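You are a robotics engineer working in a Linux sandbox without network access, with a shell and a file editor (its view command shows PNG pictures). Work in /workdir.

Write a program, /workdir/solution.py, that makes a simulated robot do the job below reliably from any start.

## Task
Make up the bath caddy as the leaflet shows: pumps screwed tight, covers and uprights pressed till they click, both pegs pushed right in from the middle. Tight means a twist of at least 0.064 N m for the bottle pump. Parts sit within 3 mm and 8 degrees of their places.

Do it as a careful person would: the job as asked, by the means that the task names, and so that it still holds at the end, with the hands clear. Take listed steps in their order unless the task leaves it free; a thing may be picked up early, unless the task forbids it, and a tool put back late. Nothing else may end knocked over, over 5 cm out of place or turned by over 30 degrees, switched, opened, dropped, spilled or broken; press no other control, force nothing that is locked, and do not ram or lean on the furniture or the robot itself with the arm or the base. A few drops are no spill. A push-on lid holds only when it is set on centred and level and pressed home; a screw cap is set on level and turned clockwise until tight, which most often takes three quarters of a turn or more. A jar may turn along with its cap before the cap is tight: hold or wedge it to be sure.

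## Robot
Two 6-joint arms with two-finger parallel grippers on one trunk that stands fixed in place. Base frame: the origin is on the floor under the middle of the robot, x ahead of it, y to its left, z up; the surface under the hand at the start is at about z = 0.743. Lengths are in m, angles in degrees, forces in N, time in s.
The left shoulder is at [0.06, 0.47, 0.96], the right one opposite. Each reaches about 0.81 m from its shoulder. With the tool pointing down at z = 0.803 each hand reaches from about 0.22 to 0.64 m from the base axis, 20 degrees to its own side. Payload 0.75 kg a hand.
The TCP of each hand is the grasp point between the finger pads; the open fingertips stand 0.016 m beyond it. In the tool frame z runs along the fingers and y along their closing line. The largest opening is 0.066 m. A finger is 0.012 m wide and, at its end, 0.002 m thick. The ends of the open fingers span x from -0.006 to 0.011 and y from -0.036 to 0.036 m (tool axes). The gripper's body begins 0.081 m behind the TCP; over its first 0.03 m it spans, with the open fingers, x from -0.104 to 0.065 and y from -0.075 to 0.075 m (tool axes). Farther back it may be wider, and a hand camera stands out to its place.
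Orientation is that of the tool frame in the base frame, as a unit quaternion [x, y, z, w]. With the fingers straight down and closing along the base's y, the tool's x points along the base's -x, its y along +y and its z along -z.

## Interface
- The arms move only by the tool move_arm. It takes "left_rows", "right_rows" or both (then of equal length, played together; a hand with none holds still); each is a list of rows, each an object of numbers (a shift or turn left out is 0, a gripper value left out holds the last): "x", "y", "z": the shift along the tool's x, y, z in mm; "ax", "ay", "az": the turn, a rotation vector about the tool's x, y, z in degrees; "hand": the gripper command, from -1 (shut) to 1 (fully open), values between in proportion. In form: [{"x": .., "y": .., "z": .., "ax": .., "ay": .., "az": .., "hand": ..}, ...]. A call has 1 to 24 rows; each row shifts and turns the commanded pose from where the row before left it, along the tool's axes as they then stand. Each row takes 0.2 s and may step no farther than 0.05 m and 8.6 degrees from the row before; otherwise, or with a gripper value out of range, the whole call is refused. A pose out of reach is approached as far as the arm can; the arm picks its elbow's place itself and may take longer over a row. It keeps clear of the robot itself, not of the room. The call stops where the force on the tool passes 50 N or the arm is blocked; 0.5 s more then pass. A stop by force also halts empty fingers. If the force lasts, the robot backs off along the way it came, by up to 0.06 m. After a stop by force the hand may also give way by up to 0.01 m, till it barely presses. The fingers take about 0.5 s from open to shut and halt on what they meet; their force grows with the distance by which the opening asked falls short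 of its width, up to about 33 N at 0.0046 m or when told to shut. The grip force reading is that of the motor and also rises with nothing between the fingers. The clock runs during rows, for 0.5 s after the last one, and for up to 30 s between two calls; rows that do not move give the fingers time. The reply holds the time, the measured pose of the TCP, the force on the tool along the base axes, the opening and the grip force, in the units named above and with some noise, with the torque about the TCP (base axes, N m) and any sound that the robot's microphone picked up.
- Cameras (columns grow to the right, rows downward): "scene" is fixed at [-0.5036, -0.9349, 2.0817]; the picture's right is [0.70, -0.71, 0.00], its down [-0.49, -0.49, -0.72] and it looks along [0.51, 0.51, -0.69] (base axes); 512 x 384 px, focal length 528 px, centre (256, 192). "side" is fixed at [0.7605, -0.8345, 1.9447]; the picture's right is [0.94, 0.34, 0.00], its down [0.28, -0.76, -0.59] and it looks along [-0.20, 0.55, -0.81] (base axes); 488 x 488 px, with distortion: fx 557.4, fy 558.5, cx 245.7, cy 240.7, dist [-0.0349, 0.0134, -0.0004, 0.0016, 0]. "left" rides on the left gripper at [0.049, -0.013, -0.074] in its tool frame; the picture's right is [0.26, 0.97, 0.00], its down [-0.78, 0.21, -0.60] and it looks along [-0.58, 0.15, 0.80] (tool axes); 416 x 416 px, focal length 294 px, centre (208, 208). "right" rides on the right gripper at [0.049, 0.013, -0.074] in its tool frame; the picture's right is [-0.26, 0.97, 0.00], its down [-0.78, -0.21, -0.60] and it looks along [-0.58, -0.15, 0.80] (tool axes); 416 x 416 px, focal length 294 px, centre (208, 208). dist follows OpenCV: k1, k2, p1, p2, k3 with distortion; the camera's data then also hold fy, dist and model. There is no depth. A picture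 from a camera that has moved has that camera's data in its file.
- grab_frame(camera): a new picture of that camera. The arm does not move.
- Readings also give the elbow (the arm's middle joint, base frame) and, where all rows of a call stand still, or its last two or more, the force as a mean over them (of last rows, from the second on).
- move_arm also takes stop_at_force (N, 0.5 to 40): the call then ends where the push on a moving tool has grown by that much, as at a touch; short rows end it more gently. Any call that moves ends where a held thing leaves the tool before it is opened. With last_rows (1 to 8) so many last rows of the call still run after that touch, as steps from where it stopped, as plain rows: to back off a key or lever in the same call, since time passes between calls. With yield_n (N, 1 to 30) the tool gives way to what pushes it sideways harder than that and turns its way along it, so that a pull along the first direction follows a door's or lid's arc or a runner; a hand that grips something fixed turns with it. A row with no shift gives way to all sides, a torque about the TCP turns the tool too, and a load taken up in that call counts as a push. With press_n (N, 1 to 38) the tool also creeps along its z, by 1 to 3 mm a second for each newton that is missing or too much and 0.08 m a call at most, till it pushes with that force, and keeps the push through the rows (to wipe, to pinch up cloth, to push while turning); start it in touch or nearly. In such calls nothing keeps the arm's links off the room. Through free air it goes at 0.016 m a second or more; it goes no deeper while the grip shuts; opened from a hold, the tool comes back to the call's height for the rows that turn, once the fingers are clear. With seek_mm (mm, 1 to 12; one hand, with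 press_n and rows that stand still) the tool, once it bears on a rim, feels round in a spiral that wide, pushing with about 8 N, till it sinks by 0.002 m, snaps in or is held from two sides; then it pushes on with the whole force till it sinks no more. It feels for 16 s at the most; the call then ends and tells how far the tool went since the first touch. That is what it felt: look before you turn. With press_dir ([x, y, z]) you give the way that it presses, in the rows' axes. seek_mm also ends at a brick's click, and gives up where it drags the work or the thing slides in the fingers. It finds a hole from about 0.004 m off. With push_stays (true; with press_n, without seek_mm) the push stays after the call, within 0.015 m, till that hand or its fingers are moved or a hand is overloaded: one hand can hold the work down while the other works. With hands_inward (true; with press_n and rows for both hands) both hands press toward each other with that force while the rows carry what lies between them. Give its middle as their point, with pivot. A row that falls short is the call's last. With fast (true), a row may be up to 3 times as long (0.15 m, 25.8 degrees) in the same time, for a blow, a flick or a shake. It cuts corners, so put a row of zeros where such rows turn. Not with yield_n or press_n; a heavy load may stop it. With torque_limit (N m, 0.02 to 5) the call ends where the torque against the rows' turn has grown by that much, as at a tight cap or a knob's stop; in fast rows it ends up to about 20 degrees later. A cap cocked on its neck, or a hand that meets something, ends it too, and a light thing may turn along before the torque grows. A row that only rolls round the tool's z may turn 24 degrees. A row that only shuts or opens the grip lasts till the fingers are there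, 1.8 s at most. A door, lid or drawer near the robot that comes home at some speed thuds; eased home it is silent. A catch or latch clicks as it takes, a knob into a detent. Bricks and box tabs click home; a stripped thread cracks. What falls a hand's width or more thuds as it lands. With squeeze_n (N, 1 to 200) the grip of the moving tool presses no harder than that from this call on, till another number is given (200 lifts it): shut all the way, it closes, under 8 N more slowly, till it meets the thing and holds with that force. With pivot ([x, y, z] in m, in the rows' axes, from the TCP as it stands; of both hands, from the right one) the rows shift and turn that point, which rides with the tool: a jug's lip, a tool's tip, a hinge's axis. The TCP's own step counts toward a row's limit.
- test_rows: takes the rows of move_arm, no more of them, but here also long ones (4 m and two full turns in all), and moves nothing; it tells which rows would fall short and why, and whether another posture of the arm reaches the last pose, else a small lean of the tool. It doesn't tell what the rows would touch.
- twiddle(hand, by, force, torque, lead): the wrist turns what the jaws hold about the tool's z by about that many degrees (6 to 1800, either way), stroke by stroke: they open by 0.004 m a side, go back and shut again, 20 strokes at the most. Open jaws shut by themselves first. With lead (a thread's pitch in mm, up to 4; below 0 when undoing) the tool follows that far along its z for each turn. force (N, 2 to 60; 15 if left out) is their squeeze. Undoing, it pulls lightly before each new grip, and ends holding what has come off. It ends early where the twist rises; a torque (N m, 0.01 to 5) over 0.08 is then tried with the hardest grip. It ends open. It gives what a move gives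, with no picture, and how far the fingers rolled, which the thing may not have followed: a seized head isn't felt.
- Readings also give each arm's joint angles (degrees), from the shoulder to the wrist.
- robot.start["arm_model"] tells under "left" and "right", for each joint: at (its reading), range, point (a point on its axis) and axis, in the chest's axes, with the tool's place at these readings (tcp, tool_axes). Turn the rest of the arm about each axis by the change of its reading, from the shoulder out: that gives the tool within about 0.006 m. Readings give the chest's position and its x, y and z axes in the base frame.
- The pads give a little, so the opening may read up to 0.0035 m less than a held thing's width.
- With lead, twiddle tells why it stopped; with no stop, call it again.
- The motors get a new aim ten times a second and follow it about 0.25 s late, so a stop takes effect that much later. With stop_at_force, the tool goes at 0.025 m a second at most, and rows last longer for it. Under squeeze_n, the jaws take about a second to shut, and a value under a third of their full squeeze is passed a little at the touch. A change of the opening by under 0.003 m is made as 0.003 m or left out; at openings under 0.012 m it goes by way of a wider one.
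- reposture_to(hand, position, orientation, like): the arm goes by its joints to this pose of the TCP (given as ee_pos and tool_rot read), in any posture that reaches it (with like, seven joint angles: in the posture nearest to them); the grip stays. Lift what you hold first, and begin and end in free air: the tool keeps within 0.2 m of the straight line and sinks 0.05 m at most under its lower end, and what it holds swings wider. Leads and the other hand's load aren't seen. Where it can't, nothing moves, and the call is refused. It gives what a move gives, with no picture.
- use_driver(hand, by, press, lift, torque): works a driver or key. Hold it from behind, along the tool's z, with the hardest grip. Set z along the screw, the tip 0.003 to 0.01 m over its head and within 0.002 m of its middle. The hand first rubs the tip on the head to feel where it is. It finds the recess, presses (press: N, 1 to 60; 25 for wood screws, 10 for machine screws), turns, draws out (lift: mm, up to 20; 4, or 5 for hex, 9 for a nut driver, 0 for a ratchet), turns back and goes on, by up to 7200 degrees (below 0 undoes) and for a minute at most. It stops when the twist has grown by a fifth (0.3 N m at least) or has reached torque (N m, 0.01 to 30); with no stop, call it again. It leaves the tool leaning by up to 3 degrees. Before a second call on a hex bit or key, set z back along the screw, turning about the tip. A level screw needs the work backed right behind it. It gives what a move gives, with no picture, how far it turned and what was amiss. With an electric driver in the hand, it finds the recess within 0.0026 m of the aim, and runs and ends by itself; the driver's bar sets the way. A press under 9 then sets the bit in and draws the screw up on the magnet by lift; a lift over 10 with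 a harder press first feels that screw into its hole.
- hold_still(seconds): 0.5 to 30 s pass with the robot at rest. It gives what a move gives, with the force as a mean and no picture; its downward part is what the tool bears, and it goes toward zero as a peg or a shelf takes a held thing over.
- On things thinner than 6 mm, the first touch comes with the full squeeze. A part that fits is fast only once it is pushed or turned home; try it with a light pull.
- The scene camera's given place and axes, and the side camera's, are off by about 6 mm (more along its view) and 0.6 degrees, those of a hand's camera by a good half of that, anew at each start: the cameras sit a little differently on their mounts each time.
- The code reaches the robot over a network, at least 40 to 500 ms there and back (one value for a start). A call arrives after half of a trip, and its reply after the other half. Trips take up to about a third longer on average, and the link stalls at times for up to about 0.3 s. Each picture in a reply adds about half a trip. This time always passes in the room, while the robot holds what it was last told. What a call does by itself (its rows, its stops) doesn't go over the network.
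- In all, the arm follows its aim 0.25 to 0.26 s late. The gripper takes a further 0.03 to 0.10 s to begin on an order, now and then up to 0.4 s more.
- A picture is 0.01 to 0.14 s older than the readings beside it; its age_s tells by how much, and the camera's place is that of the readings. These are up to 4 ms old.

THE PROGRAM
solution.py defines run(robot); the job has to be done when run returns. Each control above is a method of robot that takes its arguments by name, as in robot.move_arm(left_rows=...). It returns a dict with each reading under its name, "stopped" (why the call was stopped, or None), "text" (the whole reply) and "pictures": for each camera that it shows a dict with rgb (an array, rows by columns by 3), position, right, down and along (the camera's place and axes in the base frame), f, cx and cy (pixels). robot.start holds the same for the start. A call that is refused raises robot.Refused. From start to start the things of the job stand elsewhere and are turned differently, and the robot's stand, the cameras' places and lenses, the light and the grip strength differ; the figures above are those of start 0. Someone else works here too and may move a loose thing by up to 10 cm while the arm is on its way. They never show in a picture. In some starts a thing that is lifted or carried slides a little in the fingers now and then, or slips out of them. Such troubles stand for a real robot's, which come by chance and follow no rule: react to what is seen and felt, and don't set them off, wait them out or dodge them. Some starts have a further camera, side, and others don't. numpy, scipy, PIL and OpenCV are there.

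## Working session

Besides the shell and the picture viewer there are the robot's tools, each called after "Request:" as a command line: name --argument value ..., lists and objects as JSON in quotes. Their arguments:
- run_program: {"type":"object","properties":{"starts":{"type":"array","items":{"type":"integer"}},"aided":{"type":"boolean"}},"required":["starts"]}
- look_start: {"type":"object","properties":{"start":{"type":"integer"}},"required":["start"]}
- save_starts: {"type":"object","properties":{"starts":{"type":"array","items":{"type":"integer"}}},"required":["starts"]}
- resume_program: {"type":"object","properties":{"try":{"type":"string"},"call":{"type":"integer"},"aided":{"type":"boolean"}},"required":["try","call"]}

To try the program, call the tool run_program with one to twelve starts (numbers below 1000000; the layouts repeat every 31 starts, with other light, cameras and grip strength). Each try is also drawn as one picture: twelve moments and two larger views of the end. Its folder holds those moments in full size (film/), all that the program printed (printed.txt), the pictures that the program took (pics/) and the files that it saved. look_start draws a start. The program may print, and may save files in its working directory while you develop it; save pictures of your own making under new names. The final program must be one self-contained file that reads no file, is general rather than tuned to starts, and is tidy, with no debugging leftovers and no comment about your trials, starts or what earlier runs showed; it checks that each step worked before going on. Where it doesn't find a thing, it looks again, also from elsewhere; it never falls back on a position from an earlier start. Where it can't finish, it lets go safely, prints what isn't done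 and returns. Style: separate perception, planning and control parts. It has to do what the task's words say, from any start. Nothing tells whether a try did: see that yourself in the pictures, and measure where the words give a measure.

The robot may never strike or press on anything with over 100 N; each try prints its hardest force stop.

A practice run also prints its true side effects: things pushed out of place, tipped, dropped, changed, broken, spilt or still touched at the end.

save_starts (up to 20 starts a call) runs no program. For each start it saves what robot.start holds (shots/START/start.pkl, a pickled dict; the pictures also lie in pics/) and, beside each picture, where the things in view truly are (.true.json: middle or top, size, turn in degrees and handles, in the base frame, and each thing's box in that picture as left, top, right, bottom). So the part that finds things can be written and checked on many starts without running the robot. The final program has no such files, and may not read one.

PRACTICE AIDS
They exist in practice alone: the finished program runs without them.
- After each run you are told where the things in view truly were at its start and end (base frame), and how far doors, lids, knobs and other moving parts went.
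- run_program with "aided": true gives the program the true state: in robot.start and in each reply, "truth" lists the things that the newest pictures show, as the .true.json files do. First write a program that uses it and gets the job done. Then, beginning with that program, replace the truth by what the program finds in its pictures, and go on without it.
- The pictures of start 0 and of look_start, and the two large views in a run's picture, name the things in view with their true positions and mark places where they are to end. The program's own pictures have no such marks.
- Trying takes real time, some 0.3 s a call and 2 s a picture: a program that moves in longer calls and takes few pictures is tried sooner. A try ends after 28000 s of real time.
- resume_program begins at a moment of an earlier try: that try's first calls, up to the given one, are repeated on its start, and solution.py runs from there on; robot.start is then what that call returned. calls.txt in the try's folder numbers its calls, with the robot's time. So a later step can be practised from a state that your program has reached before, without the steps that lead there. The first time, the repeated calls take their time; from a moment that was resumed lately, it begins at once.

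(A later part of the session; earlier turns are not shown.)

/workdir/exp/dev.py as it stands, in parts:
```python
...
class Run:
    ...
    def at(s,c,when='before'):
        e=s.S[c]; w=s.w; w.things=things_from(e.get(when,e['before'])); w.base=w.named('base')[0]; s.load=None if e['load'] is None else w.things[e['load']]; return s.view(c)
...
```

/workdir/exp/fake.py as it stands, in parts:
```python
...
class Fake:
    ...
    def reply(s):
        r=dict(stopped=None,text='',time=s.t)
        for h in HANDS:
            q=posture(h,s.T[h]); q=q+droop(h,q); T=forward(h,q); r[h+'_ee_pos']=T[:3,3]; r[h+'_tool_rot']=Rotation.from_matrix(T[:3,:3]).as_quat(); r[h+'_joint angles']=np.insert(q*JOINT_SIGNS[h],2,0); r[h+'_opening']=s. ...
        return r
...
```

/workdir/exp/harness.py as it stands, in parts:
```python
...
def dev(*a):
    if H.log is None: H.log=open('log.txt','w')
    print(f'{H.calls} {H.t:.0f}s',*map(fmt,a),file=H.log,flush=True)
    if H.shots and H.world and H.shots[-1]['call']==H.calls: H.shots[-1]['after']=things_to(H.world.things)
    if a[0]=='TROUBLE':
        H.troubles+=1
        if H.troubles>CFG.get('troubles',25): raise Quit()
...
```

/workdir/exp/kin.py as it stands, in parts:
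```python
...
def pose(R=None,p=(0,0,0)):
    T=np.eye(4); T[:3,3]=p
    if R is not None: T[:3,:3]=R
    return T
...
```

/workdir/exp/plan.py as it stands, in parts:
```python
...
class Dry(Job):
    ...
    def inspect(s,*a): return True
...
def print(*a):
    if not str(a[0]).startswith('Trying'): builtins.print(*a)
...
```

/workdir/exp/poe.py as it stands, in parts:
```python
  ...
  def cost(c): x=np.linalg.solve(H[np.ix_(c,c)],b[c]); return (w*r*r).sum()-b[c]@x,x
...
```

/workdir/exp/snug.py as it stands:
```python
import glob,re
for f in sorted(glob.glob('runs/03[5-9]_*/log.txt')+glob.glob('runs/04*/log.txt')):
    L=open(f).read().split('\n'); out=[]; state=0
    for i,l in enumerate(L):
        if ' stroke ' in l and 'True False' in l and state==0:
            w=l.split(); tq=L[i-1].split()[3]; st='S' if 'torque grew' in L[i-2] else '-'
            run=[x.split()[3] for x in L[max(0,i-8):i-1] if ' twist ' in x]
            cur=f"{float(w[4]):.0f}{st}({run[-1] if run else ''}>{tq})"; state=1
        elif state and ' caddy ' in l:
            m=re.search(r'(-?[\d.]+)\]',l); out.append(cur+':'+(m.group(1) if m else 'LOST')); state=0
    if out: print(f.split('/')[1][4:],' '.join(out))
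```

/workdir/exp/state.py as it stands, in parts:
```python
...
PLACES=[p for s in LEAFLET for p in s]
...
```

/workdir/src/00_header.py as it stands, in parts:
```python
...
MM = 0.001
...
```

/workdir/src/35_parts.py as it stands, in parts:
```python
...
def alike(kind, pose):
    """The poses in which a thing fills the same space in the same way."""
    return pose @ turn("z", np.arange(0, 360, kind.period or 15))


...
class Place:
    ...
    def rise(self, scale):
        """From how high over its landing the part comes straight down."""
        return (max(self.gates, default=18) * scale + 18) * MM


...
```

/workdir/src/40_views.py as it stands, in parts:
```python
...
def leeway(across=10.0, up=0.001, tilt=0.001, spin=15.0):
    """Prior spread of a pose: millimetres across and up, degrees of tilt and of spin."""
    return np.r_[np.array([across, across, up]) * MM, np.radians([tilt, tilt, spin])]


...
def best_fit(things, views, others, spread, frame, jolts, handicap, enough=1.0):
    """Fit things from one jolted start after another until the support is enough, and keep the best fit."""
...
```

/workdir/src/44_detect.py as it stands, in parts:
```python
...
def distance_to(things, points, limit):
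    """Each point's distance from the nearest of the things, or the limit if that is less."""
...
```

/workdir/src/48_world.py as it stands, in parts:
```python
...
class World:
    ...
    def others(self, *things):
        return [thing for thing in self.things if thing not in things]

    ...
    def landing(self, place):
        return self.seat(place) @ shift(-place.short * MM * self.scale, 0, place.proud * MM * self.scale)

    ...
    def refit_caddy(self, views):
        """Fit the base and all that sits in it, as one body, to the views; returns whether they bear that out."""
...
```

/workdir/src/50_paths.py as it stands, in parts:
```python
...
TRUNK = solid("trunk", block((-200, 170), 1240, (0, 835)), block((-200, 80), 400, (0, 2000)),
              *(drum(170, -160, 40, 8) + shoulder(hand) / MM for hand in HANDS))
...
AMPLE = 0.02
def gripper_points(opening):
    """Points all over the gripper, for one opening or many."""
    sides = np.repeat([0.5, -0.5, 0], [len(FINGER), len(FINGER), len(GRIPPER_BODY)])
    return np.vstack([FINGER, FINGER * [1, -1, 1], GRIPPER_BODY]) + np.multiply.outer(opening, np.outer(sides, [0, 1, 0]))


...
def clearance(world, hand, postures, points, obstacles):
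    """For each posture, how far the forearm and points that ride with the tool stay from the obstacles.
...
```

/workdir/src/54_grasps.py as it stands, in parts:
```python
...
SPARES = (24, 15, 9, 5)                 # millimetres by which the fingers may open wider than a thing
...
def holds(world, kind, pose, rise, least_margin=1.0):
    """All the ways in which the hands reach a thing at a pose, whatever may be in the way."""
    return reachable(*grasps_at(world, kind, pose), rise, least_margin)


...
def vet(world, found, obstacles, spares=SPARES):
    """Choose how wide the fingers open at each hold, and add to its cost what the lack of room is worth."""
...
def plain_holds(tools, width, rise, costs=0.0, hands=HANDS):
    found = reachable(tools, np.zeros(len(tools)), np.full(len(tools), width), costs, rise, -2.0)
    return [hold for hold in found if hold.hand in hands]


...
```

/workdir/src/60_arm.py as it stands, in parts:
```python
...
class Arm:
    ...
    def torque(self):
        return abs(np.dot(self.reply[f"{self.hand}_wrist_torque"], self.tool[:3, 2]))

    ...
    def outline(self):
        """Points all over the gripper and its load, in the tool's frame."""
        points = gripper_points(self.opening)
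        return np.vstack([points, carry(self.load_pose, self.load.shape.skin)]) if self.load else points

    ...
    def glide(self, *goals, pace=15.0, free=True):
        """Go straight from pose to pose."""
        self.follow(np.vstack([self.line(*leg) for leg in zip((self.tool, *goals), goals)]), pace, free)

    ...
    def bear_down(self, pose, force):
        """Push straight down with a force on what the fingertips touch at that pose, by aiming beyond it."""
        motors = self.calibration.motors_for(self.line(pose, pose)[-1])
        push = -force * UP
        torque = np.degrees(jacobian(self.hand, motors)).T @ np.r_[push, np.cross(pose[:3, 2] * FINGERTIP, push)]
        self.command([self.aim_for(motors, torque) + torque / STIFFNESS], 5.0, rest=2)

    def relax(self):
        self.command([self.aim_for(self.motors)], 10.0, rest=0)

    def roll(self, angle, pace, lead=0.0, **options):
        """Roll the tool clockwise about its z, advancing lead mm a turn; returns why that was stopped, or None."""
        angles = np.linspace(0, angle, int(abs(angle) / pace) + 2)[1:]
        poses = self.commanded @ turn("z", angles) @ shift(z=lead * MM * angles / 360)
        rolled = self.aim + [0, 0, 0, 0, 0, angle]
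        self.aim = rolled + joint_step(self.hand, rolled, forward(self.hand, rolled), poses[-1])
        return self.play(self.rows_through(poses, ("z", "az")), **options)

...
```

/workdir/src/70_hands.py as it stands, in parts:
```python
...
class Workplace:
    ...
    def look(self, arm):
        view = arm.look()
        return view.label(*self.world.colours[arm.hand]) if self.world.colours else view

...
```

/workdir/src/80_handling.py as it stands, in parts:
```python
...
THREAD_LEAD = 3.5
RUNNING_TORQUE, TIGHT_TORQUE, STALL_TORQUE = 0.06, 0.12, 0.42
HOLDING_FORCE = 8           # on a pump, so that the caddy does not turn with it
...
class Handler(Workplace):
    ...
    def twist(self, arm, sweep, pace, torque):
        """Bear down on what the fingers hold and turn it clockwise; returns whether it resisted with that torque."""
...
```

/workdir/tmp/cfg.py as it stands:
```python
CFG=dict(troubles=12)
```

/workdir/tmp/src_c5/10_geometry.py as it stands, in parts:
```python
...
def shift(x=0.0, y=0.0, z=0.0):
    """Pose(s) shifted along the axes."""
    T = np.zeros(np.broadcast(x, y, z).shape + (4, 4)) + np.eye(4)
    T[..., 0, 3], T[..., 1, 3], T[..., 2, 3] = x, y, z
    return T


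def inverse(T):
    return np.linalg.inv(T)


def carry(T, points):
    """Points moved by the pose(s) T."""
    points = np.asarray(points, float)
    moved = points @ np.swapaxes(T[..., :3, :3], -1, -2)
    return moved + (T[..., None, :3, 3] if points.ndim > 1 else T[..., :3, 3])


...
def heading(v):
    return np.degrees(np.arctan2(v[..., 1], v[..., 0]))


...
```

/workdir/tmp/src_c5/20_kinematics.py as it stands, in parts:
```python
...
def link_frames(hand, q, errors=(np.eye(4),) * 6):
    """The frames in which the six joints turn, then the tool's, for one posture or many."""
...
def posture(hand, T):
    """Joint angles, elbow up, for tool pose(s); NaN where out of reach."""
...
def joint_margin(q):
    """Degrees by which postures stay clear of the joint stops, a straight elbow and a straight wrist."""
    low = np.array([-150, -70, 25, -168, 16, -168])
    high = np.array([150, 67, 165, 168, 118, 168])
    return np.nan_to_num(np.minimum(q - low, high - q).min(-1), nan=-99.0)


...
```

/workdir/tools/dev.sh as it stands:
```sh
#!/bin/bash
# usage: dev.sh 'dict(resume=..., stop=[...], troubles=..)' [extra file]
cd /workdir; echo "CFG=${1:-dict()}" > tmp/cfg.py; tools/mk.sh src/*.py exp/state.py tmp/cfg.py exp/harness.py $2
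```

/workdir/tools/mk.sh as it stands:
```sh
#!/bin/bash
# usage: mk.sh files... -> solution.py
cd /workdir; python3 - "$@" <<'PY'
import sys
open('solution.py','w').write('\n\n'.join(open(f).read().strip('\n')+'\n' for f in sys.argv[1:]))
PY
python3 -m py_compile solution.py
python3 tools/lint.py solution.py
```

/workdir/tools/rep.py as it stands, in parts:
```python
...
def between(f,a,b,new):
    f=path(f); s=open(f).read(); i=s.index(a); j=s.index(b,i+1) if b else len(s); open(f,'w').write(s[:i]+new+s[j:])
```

View /workdir/tmp/m.png

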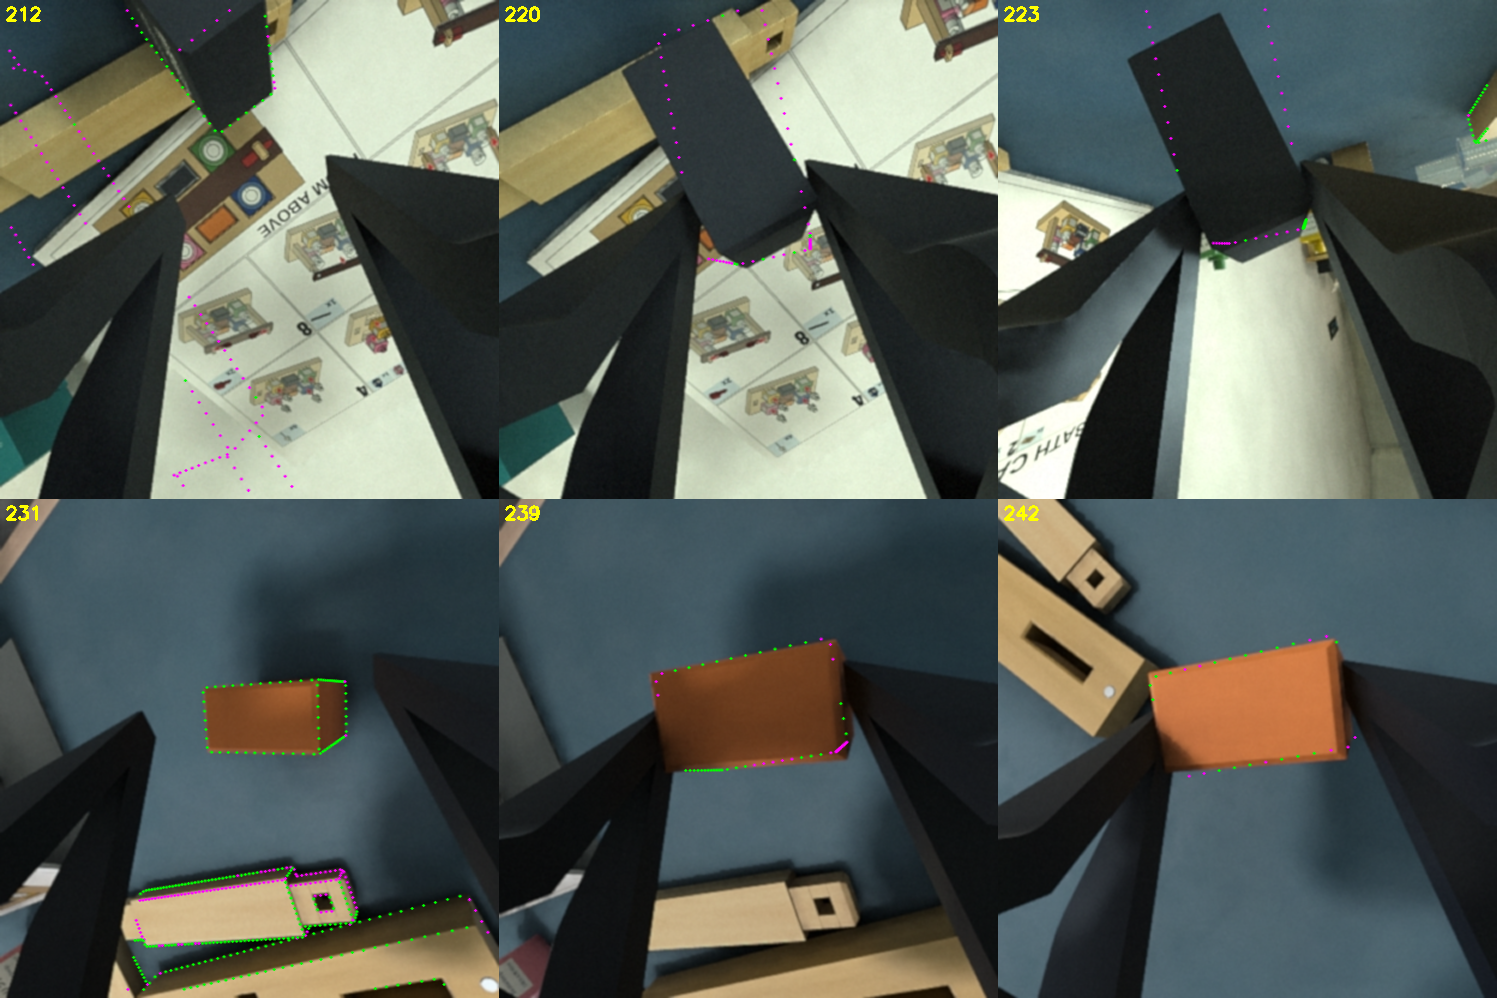

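```bash
cd /workdir; export OMP_NUM_THREADS=1; sed -n 42,49p exp/dev.py | cut -c1-260; cat > tmp/t.py <<'E'
exec(open('/workdir/exp/dev.py').read())
R=Run('038_start2'); v=R.at(854,'after'); w=R.w; t=R.load
p=[p for p in PLACES if str(p)=='front left cover'][0]
tool=w.calibration['left'].tool(R.S[854]['motors']); lp=inverse(tool)@t.pose
print(lp.round(3), w.landing(p).round(3))
tools=alike(t.kind,w.landing(p))@inverse(lp)
for h in (0,.02,p.rise(w.scale)): print(joint_margin(posture('left',shift(z=h)@tools)).round(1))
H=holds(w,t.kind,w.landing(p),p.rise(w.scale)); print([(h.hand,h.grasp,h.cost.round(1),joint_margin(h.posture).round(1),h.posture.round()) for h in H if h.grasp==12 and h.hand=='left'])
E
python tmp/t.py; grep -n "def joint_margin" -B2 -A14 src/20_kinematics.py; grep -n "^def posture" -A32 src/20_kinematics.py
```

```text
class Run:
    def __init__(s,run):
        s.d=f'/workdir/runs/{run}'; s.w=world_from(s.d+'/world.pkl'); s.S={e['call']:e for e in pickle.load(open(s.d+'/shots.pkl','rb'))}
        fs=sorted((f for f in glob.glob(s.d+'/pics/*.png')),key=lambda f:int(os.path.basename(f).split('_')[0])); s.F=dict(zip(list(s.S)[::-1],fs[::-1]))
    def view(s,c):
        e=s.S[c]; v=View(dict(rgb=cv2.imread(s.F[c])[...,::-1],f=e.get('f',294.),cx=208,cy=208),e['hand'],e['motors'],e['opening']).locate(s.w.calibration[e['hand']]); return v.label(*s.w.colours[v.hand])
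    def at(s,c,when='before'):
        e=s.S[c]; w=s.w; w.things=things_from(e.get(when,e['before'])); w.base=w.named('base')[0]; s.load=None if e['load'] is None else w.things[e['load']]; return s.view(c)
[[ 0.01 -0.    1.   -0.03]
 [ 0.    1.    0.   -0.  ]
 [-1.    0.    0.01  0.01]
 [ 0.    0.    0.    1.  ]] [[-0.32  0.95 -0.    0.38]
 [-0.95 -0.32 -0.   -0.07]
 [-0.    0.    1.    0.82]
 [ 0.    0.    0.    1.  ]]
[-99.  -99.  -99.  -99.  -99.  -99.  -99.  -99.  -99.  -99.  -99.   -5.1   5.6  12.   15.8  -4.5   6.2  14.4   9.6   1.8 -13.8 -99.  -99.  -99. ]
[-99.  -99.  -99.  -99.  -99.  -99.  -99.  -99.  -99.  -99.  -99.   -2.1   8.5  15.   18.9  -4.4   6.5  17.5  12.6   4.7 -10.  -99.  -99.  -99. ]
[-99.  -99.  -99.  -99.  -99.  -99.  -99.  -99.  -99.  -99.  -99.    3.7  14.3  21.2  22.7  -4.    7.5  23.9  18.6  10.4  -3.5 -99.  -99.  -99. ]
[('left', np.int64(12), np.float64(2.7), np.float64(6.2), array([ -41.,   61.,   72., -106.,   73.,  -45.])), ('left', np.int64(12), np.float64(2.4), np.float64(12.5), array([ -45.,   54.,   87., -124.,   66.,  -31.])), ('left', np.int64(12), np.float64(2.5), np.float64(16.3), array([ -50.,   51.,   97., -147.,   62.,  -17.])), ('left', np.int64(12), np.float64(2.9), np.float64(6.3), array([-65.,  50., 100., 162.,  61.,   9.])), ('left', np.int64(12), np.float64(2.4), np.float64(14.9), array([-71.,  52.,  93., 137.,  63.,  23.])), ('left', np.int64(12), np.float64(2.4), np.float64(10.2), array([-76.,  57.,  81., 116.,  69.,  37.])), ('left', np.int64(12), np.float64(3.1), np.float64(2.4), array([-78.,  65.,  63., 100.,  78.,  51.]))]
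82-
83-
84:def joint_margin(q):
85-    """Degrees by which postures stay clear of the joint stops, a straight elbow and a straight wrist."""
86-    low = np.array([-150, -70, 25, -168, 16, -168])
87-    high = np.array([150, 67, 165, 168, 118, 168])
88-    return np.nan_to_num(np.minimum(q - low, high - q).min(-1), nan=-99.0)
89-
90-
91-def steps_between(hand, postures):
92-    """The shifts (mm) and turns (degrees), along the tool's own axes, from each posture to the next."""
93-    poses = forward(hand, postures)
94-    steps = inverse(poses[:-1]) @ poses[1:]
95-    return steps[:, :3, 3] / MM, Rotation.from_matrix(steps[:, :3, :3]).as_rotvec(degrees=True)
96-
97-
98-def measure_path(hand, postures, stride, twist):
65:def posture(hand, T):
66-    """Joint angles, elbow up, for tool pose(s); NaN where out of reach."""
67-    upper = np.hypot(*UPPER_ARM)
68-    crank = np.degrees(np.arctan2(*UPPER_ARM))
69-    wrist = T[..., :3, 3] - T[..., :3, 2] * WRIST_TO_TCP - shoulder(hand)
70-    span = np.linalg.norm(wrist, axis=-1)
71-    with np.errstate(invalid="ignore"):
72-        rise = np.arccos((upper ** 2 + span ** 2 - FOREARM ** 2) / (2 * upper * span))
73-        bend = np.arccos((upper ** 2 + FOREARM ** 2 - span ** 2) / (2 * upper * FOREARM))
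74-    q0 = heading(wrist)
75-    q1 = np.degrees(np.arctan2(np.hypot(wrist[..., 0], wrist[..., 1]), wrist[..., 2]) - rise) - crank
76-    q2 = 180 - np.degrees(bend) + crank
77-    M = turn("y", 90 - q1 - q2) @ turn("z", -q0) @ T @ turn("y", -90)
78-    q3 = np.degrees(np.arctan2(M[..., 1, 0], -M[..., 2, 0]))
79-    q4 = np.degrees(np.arccos(np.clip(M[..., 0, 0], -1, 1)))
80-    q5 = np.degrees(np.arctan2(M[..., 0, 1], M[..., 0, 2]))
81-    return np.stack([q0, q1, q2, q3, q4, q5], -1)
82-
83-
84-def joint_margin(q):
85-    """Degrees by which postures stay clear of the joint stops, a straight elbow and a straight wrist."""
86-    low = np.array([-150, -70, 25, -168, 16, -168])
87-    high = np.array([150, 67, 165, 168, 118, 168])
88-    return np.nan_to_num(np.minimum(q - low, high - q).min(-1), nan=-99.0)
89-
90-
91-def steps_between(hand, postures):
92-    """The shifts (mm) and turns (degrees), along the tool's own axes, from each posture to the next."""
93-    poses = forward(hand, postures)
94-    steps = inverse(poses[:-1]) @ poses[1:]
95-    return steps[:, :3, 3] / MM, Rotation.from_matrix(steps[:, :3, :3]).as_rotvec(degrees=True)
96-
97-
```

```bash
cd /workdir; export OMP_NUM_THREADS=1; cat >> tmp/t.py <<'E'
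H=plain_holds(tools,0.0409,p.rise(w.scale),0,['left']); print(len(H))
for h in H: print(h.posture.round(),[(o.kind.name,(clearance(w,'left',h.posture,gripper_points(0.045),[o])/MM).round(1)) for o in w.others(t)+[TRUNK] if clearance(w,'left',h.posture,gripper_points(0.045),[o])<0.008])
vet(w,H,w.others(t)); print([h.cost for h in H])
E
python tmp/t.py | tail -11 | cut -c1-250;  tools/lg 038_start2 841 857
```

```text
[-99.  -99.  -99.  -99.  -99.  -99.  -99.  -99.  -99.  -99.  -99.    3.7  14.3  21.2  22.7  -4.    7.5  23.9  18.6  10.4  -3.5 -99.  -99.  -99. ]
[('left', np.int64(12), np.float64(2.7), np.float64(6.2), array([ -41.,   61.,   72., -106.,   73.,  -45.])), ('left', np.int64(12), np.float64(2.4), np.float64(12.5), array([ -45.,   54.,   87., -124.,   66.,  -31.])), ('left', np.int64(12), np.floa
7
[ -41.   61.   72. -106.   74.  -45.] [('base', np.float64(-3.6)), ('leaflet', np.float64(-3.6)), ('pump rack', np.float64(-11.3)), ('token rack', np.float64(-3.6)), ('handle', np.float64(-3.6)), ('yellow bottle', np.float64(-3.6)), ('green bottle', 
[ -45.   55.   87. -125.   67.  -31.] [('base', np.float64(-3.9)), ('leaflet', np.float64(-3.9)), ('pump rack', np.float64(-3.9)), ('token rack', np.float64(-3.9)), ('handle', np.float64(-3.9)), ('yellow bottle', np.float64(-3.9)), ('green bottle', n
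[ -50.   51.   97. -147.   63.  -17.] [('base', np.float64(-4.1)), ('leaflet', np.float64(-4.1)), ('pump rack', np.float64(-4.1)), ('token rack', np.float64(-4.1)), ('handle', np.float64(-4.1)), ('yellow bottle', np.float64(-4.1)), ('green bottle', n
[-65.  50. 100. 162.  62.   9.] [('base', np.float64(-4.6)), ('leaflet', np.float64(-4.6)), ('pump rack', np.float64(-4.6)), ('token rack', np.float64(-4.6)), ('handle', np.float64(-4.6)), ('yellow bottle', np.float64(-4.6)), ('green bottle', np.floa
[-71.  53.  93. 137.  64.  22.] [('base', np.float64(-4.8)), ('leaflet', np.float64(-4.8)), ('pump rack', np.float64(-4.8)), ('token rack', np.float64(-4.8)), ('handle', np.float64(-4.8)), ('yellow bottle', np.float64(-4.8)), ('green bottle', np.floa
[-76.  57.  81. 116.  69.  36.] [('base', np.float64(-5.0)), ('leaflet', np.float64(-5.0)), ('pump rack', np.float64(-5.0)), ('token rack', np.float64(-5.0)), ('handle', np.float64(-5.0)), ('yellow bottle', np.float64(-5.0)), ('green bottle', np.floa
[-78.  65.  63. 100.  78.  51.] [('base', np.float64(-5.2)), ('leaflet', np.float64(-5.2)), ('pump rack', np.float64(-5.2)), ('token rack', np.float64(-5.2)), ('handle', np.float64(-5.2)), ('yellow bottle', np.float64(-5.2)), ('green bottle', np.floa
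[np.float64(inf), np.float64(inf), np.float64(inf), np.float64(inf), np.float64(inf), np.float64(inf), np.float64(inf)]
841 caddy 0.75 147 [0.1 -0.4 -0.7 -0.2 -0.1 -0.1]
841 host [-0.1 0.1 -0]
841 inspect 0.79 [1.4 1.4] [1.2 1.4 -0.6]
841 ===== front left cover cpu 144 real 1619
841 MOVE cover left 12 final cost 0.10 2.50 at [354.5 367.4 759.3] tilt 0.00 q [-19 19 131 0 31 15]
845 sight cover 0.89 [1.1 0.2]
848 down [-1.7 1 -1 0.2 0.5 0.1] op 64.2 64.0
850 shut [1.7 -1.6 2.3 -0.1 -0.6 -0.3] op 39.9 40.0
851 lift [0.7 -0.1 19.9 0.1 0.2 -0]
854 load 0.84 [0.5 -0 0.4 0 -1 0.2] op 39.9
854 TROUBLE the hand does not get there
856 load 0.81 [-0.1 -0 0 -0 0.3 -0.1] op 39.9
857 put [0.4 0.1 0 -0.2 -0 0.4]
```

```bash
cd /workdir; sed -n 1,75p src/50_paths.py
```

```text
# ======================================================================================================
# Planning: clearance, routes and viewpoints
# ======================================================================================================

FULL_OPENING = 0.066
FINGER = skin(finger_solids(0.0)[1::2], 8)
BODY_SOLIDS = [block((-30, 27), 160, (-103, -67)), block((33, 73), 70, (-103, -61)),
               block((-109, -30), 52, (-135, -80)), block(70, 80, (-225, -103))]
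GRIPPER_BODY = skin(BODY_SOLIDS, 22)
TRUNK = solid("trunk", block((-200, 170), 1240, (0, 835)), block((-200, 80), 400, (0, 2000)),
              *(drum(170, -160, 40, 8) + shoulder(hand) / MM for hand in HANDS))
FAR_SIDE = solid("far side of the table", block((700, 1200), 1600, (0, 1060)))
AMPLE = 0.02


def gripper_points(opening):
    """Points all over the gripper, for one opening or many."""
    sides = np.repeat([0.5, -0.5, 0], [len(FINGER), len(FINGER), len(GRIPPER_BODY)])
    return np.vstack([FINGER, FINGER * [1, -1, 1], GRIPPER_BODY]) + np.multiply.outer(opening, np.outer(sides, [0, 1, 0]))


def room_for_arm(hand, q):
    """The room round an arm's gripper and forearm that the other arm keeps out of."""
    frames = link_frames(hand, q)
    forearm = np.vstack([block(90, 90, (-45, 45)) + (inverse(frames[-1]) @ joint)[:3, 3] / MM for joint in frames[2:4]])
    return solid("arm", block((-125, 90), 190, (-250, -45)), block(80, 150, (-45, 30)), forearm, pose=frames[-1])


def clearance(world, hand, postures, points, obstacles):
    """For each posture, how far the forearm and points that ride with the tool stay from the obstacles.

    The table's height is known so well that a millimetre over it counts for five.
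    """
    frames = link_frames(hand, postures)
    points = carry(frames[-1], points)
    gaps = np.minimum(distance_to(obstacles, points, AMPLE), 5 * (points[..., 2] - world.table)).min(-1)
    forearm = np.linspace(frames[2][..., :3, 3], frames[3][..., :3, 3], 8, axis=-2)
    return np.minimum(gaps, np.minimum(distance_to(obstacles, forearm, 0.07), forearm[..., 2] - world.table).min(-1) - 0.05)


def raised(hand, q, points, height, fold):
    """The posture with the elbow folded further and the shoulder lifted till the points clear the height."""
    q = q + np.array([0, -0.5, 1, 0, 0, 0]) * np.clip(150 - q[2], 0, fold)
    while q[1] > -60 and carry(forward(hand, q), points)[:, 2].min() < height:
        q = q - [0, 2, 0, 0, 0, 0]
    return q


def rounded(hand, corners):
    """Evenly spaced postures through the corners, with the bends smoothed."""
    postures, marks = measure_path(hand, np.array(corners), 15, 5)
    postures = respace(postures, marks, np.linspace(0, marks[-1], int(marks[-1]) + 3))
    for _ in range(3):
        postures[1:-1] = (postures[:-2] + postures[1:-1] + postures[2:]) / 3
    return postures


def shortfall(world, hand, path, points, obstacles):
    """By how much a path comes nearer to the obstacles than it need, given how near its ends are."""
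    gaps = clearance(world, hand, path, points, obstacles)
    ramp = np.arange(len(path)) * 0.003 - 0.003
    return np.max(np.minimum(np.minimum(gaps[0] + ramp, gaps[-1] + ramp[::-1]), 0.9 * AMPLE) - gaps)


def plan_route(world, hand, start, goal, points, obstacles):
    """Postures from start to goal, as low as they can pass clear of the obstacles; or None."""
    routes = []
    for height, fold in ((0, 0), (0.10, 0), (0.15, 0), (0.22, 0), (0.15, 25), (0.22, 25), (0.28, 0), (0.15, 50),
                         (0.22, 50), (0.28, 30), (0.34, 50), (0.28, 75)):
        ends = [raised(hand, q, points, world.table + height, fold) for q in (start, goal)]
        path = rounded(hand, [start, *ends, goal])
        routes.append((shortfall(world, hand, path, points, obstacles), path))
        if routes[-1][0] <= 0:
            break
    lack, path = min(routes, key=lambda route: route[0])
```

```bash
cd /workdir; export OMP_NUM_THREADS=1; tools/ed <<'E'
rep('50_','''    The table's height is known so well that a millimetre over it counts for five.
    """
    frames = link_frames(hand, postures)
    points = carry(frames[-1], points)
    gaps = np.minimum(distance_to(obstacles, points, AMPLE), 5 * (points[..., 2] - world.table)).min(-1)
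''','''    The fingers' height is known so well that for them a millimetre over the table counts for five.
    """
    frames, worth = link_frames(hand, postures), np.where(points[..., 2] > -0.06, 5, 1)
    points = carry(frames[-1], points)
    gaps = np.minimum(distance_to(obstacles, points, AMPLE), worth * (points[..., 2] - world.table)).min(-1)
''')
rep('54_','def vet(world, found, obstacles, spares=SPARES):','def vet(world, found, obstacles, spares=SPARES, least_room=0.3):',
'if room > 0.3 else np.inf','if room > least_room else np.inf',
'''    """The cheapest of some holds once they are vetted."""''','''    """The cheapest of some holds once they are vetted; it may use up the margins of the gripper's outline."""''',
'vet(world, waiting[:50], obstacles, spares)','vet(world, waiting[:50], obstacles, spares, -4.0)')
rep('80_','''RUNNING_TORQUE, TIGHT_TORQUE, STALL_TORQUE = 0.06, 0.12, 0.42
''','''RUNNING = {"pace": 4, "rise": 0.06, "stall": 0.3}           # degrees a row; N m of growth, and in all, that end a twist
TIGHTENING = {"pace": 1.5, "rise": 0.12, "stall": 0.42}
''','''    def twist(self, arm, sweep, pace, torque):
        """Bear down on what the fingers hold and turn it clockwise; returns whether it resisted with that torque."""''',
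'''    def twist(self, arm, sweep, pace, rise, stall):
        """Bear down on what the fingers hold and turn it clockwise; returns whether it resisted."""''',
'''torque_limit=torque)
                       or arm.torque > STALL_TORQUE or''','''torque_limit=rise)
                       or arm.torque > stall or''',
'self.twist(arm, 36, 3, TIGHT_TORQUE)','self.twist(arm, 33, **TIGHTENING)',
'self.twist(arm, sweep, 8, RUNNING_TORQUE)','self.twist(arm, sweep, **RUNNING)',
'''        arm.glide(shift(*hold.way_up) @ arm.tool)
        return self.inspect(arm, pump, pump.place) and tight''','''        arm.glide(shift(*hold.way_up) @ arm.tool)
        world.follow_turn([self.look(arm)], pump)
        return self.inspect(arm, pump, pump.place) and tight''')
rep('48_','''    def align(self, view):''','''    def follow_turn(self, views, pump):
        """Find how far the caddy has turned along with a pump that was screwed tight."""
        caddy, turns = self.caddy, np.outer(np.radians(np.arange(0, -50, -3)), [0, 0, 0, 0, 0, 1])
        best_fit(caddy, views, self.others(*caddy), leeway(3, 1, 0.2, 1.5), shift(*pump.middle), turns, 0.08, 0.58)

    def align(self, view):''')
E
tools/dev.sh 'dict(troubles=12)'; cat > tmp/t.py <<'E'
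exec(open('/workdir/exp/dev.py').read())
R=Run('038_start3')
for c in (487,526,563,599,678,816,855,890):
    v=R.at(c); w=R.w; pump=[t for t in w.caddy if t.kind.name=='pump'][-1]
    pump=min([t for t in w.caddy if t.kind.name=='pump'],key=lambda t:np.linalg.norm((t.middle-w.calibration[v.hand].tool(R.S[c]['motors'])[:3,3])[:2]))
    b=w.base.pose; t0=time.time(); w.follow_turn([v],pump); print(c,w.refit_caddy([v]),round(w.base.score,2),round(heading(w.base.pose[:,0])-heading(b[:,0]),1),round(time.time()-t0,1))
E
python tmp/t.py
```

```text
487 True 0.73 -50.7 0.9
526 True 0.76 -7.4 0.2
563 True 0.73 -6.1 0.2
599 True 0.74 -5.9 0.2
678 True 0.73 308.0 0.6
816 True 0.57 -41.5 2.4
855 True 0.67 -8.8 0.3
890 True 0.63 -7.0 0.2
```

```bash
cd /workdir; export OMP_NUM_THREADS=1; tools/ed <<'E'
between('80_','RUNNING = {','HOLDING_FORCE','RUNNING_TORQUE, TIGHT_TORQUE, STALL_TORQUE = 0.06, 0.12, 0.42\n')
between('80_','    def twist(','    def screw_tight','''    def twist(self, arm, sweep, pace, torque):
        """Bear down on what the fingers hold and turn it clockwise; returns whether it resisted with that torque."""
        width, count = arm.opening, int(np.ceil(sweep / pace / 22))
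        for _ in range(count):
            arm.bear_down(arm.tool, HOLDING_FORCE)      # this also unwinds the wrist, so the torque grows from nothing
            stopped = arm.roll(sweep / count, pace, THREAD_LEAD, torque_limit=torque)
            resisted = bool(stopped) or arm.torque > STALL_TORQUE or abs(arm.opening - width) > 0.6 * MM
            dev("twist", arm.torque, arm.reply[arm.hand + "_force"], (arm.opening - width) / MM) #DEV
            if resisted:
                break
        arm.relax()
        return resisted

''')
rep('80_','self.twist(arm, 33, **TIGHTENING)','self.twist(arm, 33, 1.5, TIGHT_TORQUE)','self.twist(arm, sweep, **RUNNING)','self.twist(arm, sweep, 4, RUNNING_TORQUE)')
E
sed -n 5,10p src/80_handling.py; grep -c "def screw_tight" src/80_handling.py; tools/dev.sh 'dict(resume="/workdir/runs/038_start3/cp400.pkl", troubles=6)'
```

```text
IN_HAND = np.r_[np.array([2, 0.3, 2]) * MM, np.radians([0.4, 4, 0.4])]     # how a thing can shift between the pads
PECKS = [(0, 0), (0, 0), (0, 0), (0, 1.2), (0, -1.2), (1.2, 0), (-1.2, 0)]  # millimetres off the aim, try by try
THREAD_LEAD = 3.5
RUNNING_TORQUE, TIGHT_TORQUE, STALL_TORQUE = 0.06, 0.12, 0.42
HOLDING_FORCE = 8           # on a pump, so that the caddy does not turn with it

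1
```

Request:
resume_program --try "038_start3" --call 400

```text
start 3: the program ran to its end; ended at 2647 s after 826 calls; force stops 0; side effects: none; picture: runs/039_start3/film.png
truly, at the start (base frame, m): caddy base middle [0.47, -0.002, 0.745], turned -92.0 degrees; blue refill bottle middle [0.624, 0.004, 0.776], turned -99.0 degrees; pink refill bottle middle [0.398, 0.195, 0.776], turned 121.0 degrees; green refill bottle middle [0.627, 0.256, 0.776], turned -16.0 degrees; yellow refill bottle middle [0.733, 0.279, 0.776], turned -25.0 degrees; orange wrapped soap middle [0.349, -0.041, 0.762], turned -75.0 degrees; black wrapped soap middle [0.58, -0.147, 0.762], turned 166.0 degrees; wooden bath token middle [0.584, -0.374, 0.77], turned -96.0 degrees; caddy handle middle [0.315, -0.249, 0.737], turned -92.0 degrees; locking peg middle [0.421, -0.311, 0.74], turned -63.0 degrees; locking peg middle [0.429, -0.395, 0.74], turned 100.0 degrees; bottle pump middle [0.539, 0.477, 0.751], turned 74.0 degrees; clear pump cover middle [0.335, 0.116, 0.751], turned -176.0 degrees; bottle pump middle [0.49, 0.32, 0.745], turned 139.0 degrees; clear pump cover middle [0.449, 0.256, 0.757], turned -96.0 degrees; bottle pump middle [0.507, 0.243, 0.751], turned 123.0 degrees
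truly, at the end (base frame, m): caddy base middle [0.431, -0.139, 0.745], turned -99.0 degrees; blue refill bottle middle [0.479, -0.083, 0.782], turned -99.0 degrees; pink refill bottle middle [0.459, -0.207, 0.782], turned 80.0 degrees; green refill bottle middle [0.403, -0.072, 0.782], turned -99.0 degrees; yellow refill bottle middle [0.383, -0.196, 0.782], turned 81.0 degrees; orange wrapped soap middle [0.469, -0.145, 0.768], turned 81.0 degrees; black wrapped soap middle [0.393, -0.133, 0.768], turned 81.0 degrees; wooden bath token middle [0.431, -0.139, 0.773], turned 81.0 degrees; caddy handle middle [0.431, -0.139, 0.892], turned -99.0 degrees; locking peg middle [0.414, -0.242, 0.906], turned -100.0 degrees; bottle pump middle [0.479, -0.083, 0.802], turned 67.0 degrees; clear pump cover middle [0.479, -0.083, 0.832], turned 88.0 degrees; bottle pump middle [0.403, -0.072, 0.802], turned -3.0 degrees; clear pump cover middle [0.459, -0.207, 0.832], turned 166.0 degrees; bottle pump middle [0.383, -0.196, 0.802], turned 106.0 degrees; clear pump cover middle [0.383, -0.196, 0.832], turned 139.0 degrees
done 20 of 20; troubles 1 cpu 85
```

```bash
cd /workdir; python exp/snug.py | tail -1; tools/lg 039_start3 430 520 "twist|stroke|caddy|inspect" | head -24; tools/brief 039_start3; tools/dev.sh 'dict(troubles=12)'
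```

```text
start3 740S(0.12>0.01):0 738S(0.14>0.02):-0 733S(0.17>0.03):-0.1 739S(0.16>0.02):0
433 caddy 0.67 223 [-2 0.5 -1.2 -0.2 -0.1 -0.2]
433 inspect 0.86 [0.6 0.2] [0.7 0.3 6.7]
438 caddy 0.69 332 [1.4 -0.8 1.2 -0.1 0.1 0.3]
445 twist 0.12 [-10.4 -9.5 9.7] 0.00
447 twist 0.14 [-2.2 -2.5 10.4] 0.00
449 twist 0.11 [-0.6 -1.5 9.7] 0.00
451 twist 0.13 [-8.5 -9.1 9.1] 0.00
452 stroke 318.2 318.2 False False [-1.7 -2 -6.4] 24.5
460 twist 0.21 [7.6 7.8 13.1] 0.00
462 twist 0.11 [8.2 8.7 14.5] 0.00
464 twist 0.14 [-5 -4.1 8.7] 0.00
466 twist 0.16 [11.6 10.3 12.4] 0.00
467 stroke 318.7 636.8 False False [-1.1 0.8 -2.4] 24.8
473 twist 0.12 [3.2 2.1 11.4] 0.00
476 twist 0.01 [12.4 11.9 2] 0.00
477 stroke 103.5 740.4 True False [-0.9 -2.1 -0.4] 24.8
485 twist 0.03 [-10.8 -10.4 -1.7] 0.00
486 stroke 10.0 750.4 True True [0.4 -0.1 -0.7] 24.5
490 caddy 0.64 332 [0 0.1 -0.3 0.1 -0.1 0]
490 inspect 0.79 [1.6 0.3] [0.7 -1.6 -0.3]
609 1325s ===== front left pump cpu 17 real 986
628 1365s MOVE pump left 8 final cost 0.92 2.11 at [553.5 525.2 744.4] tilt 31.0 q [21 43 92 -43 48 111]
631 1370s TROUBLE things have moved at the pump
```

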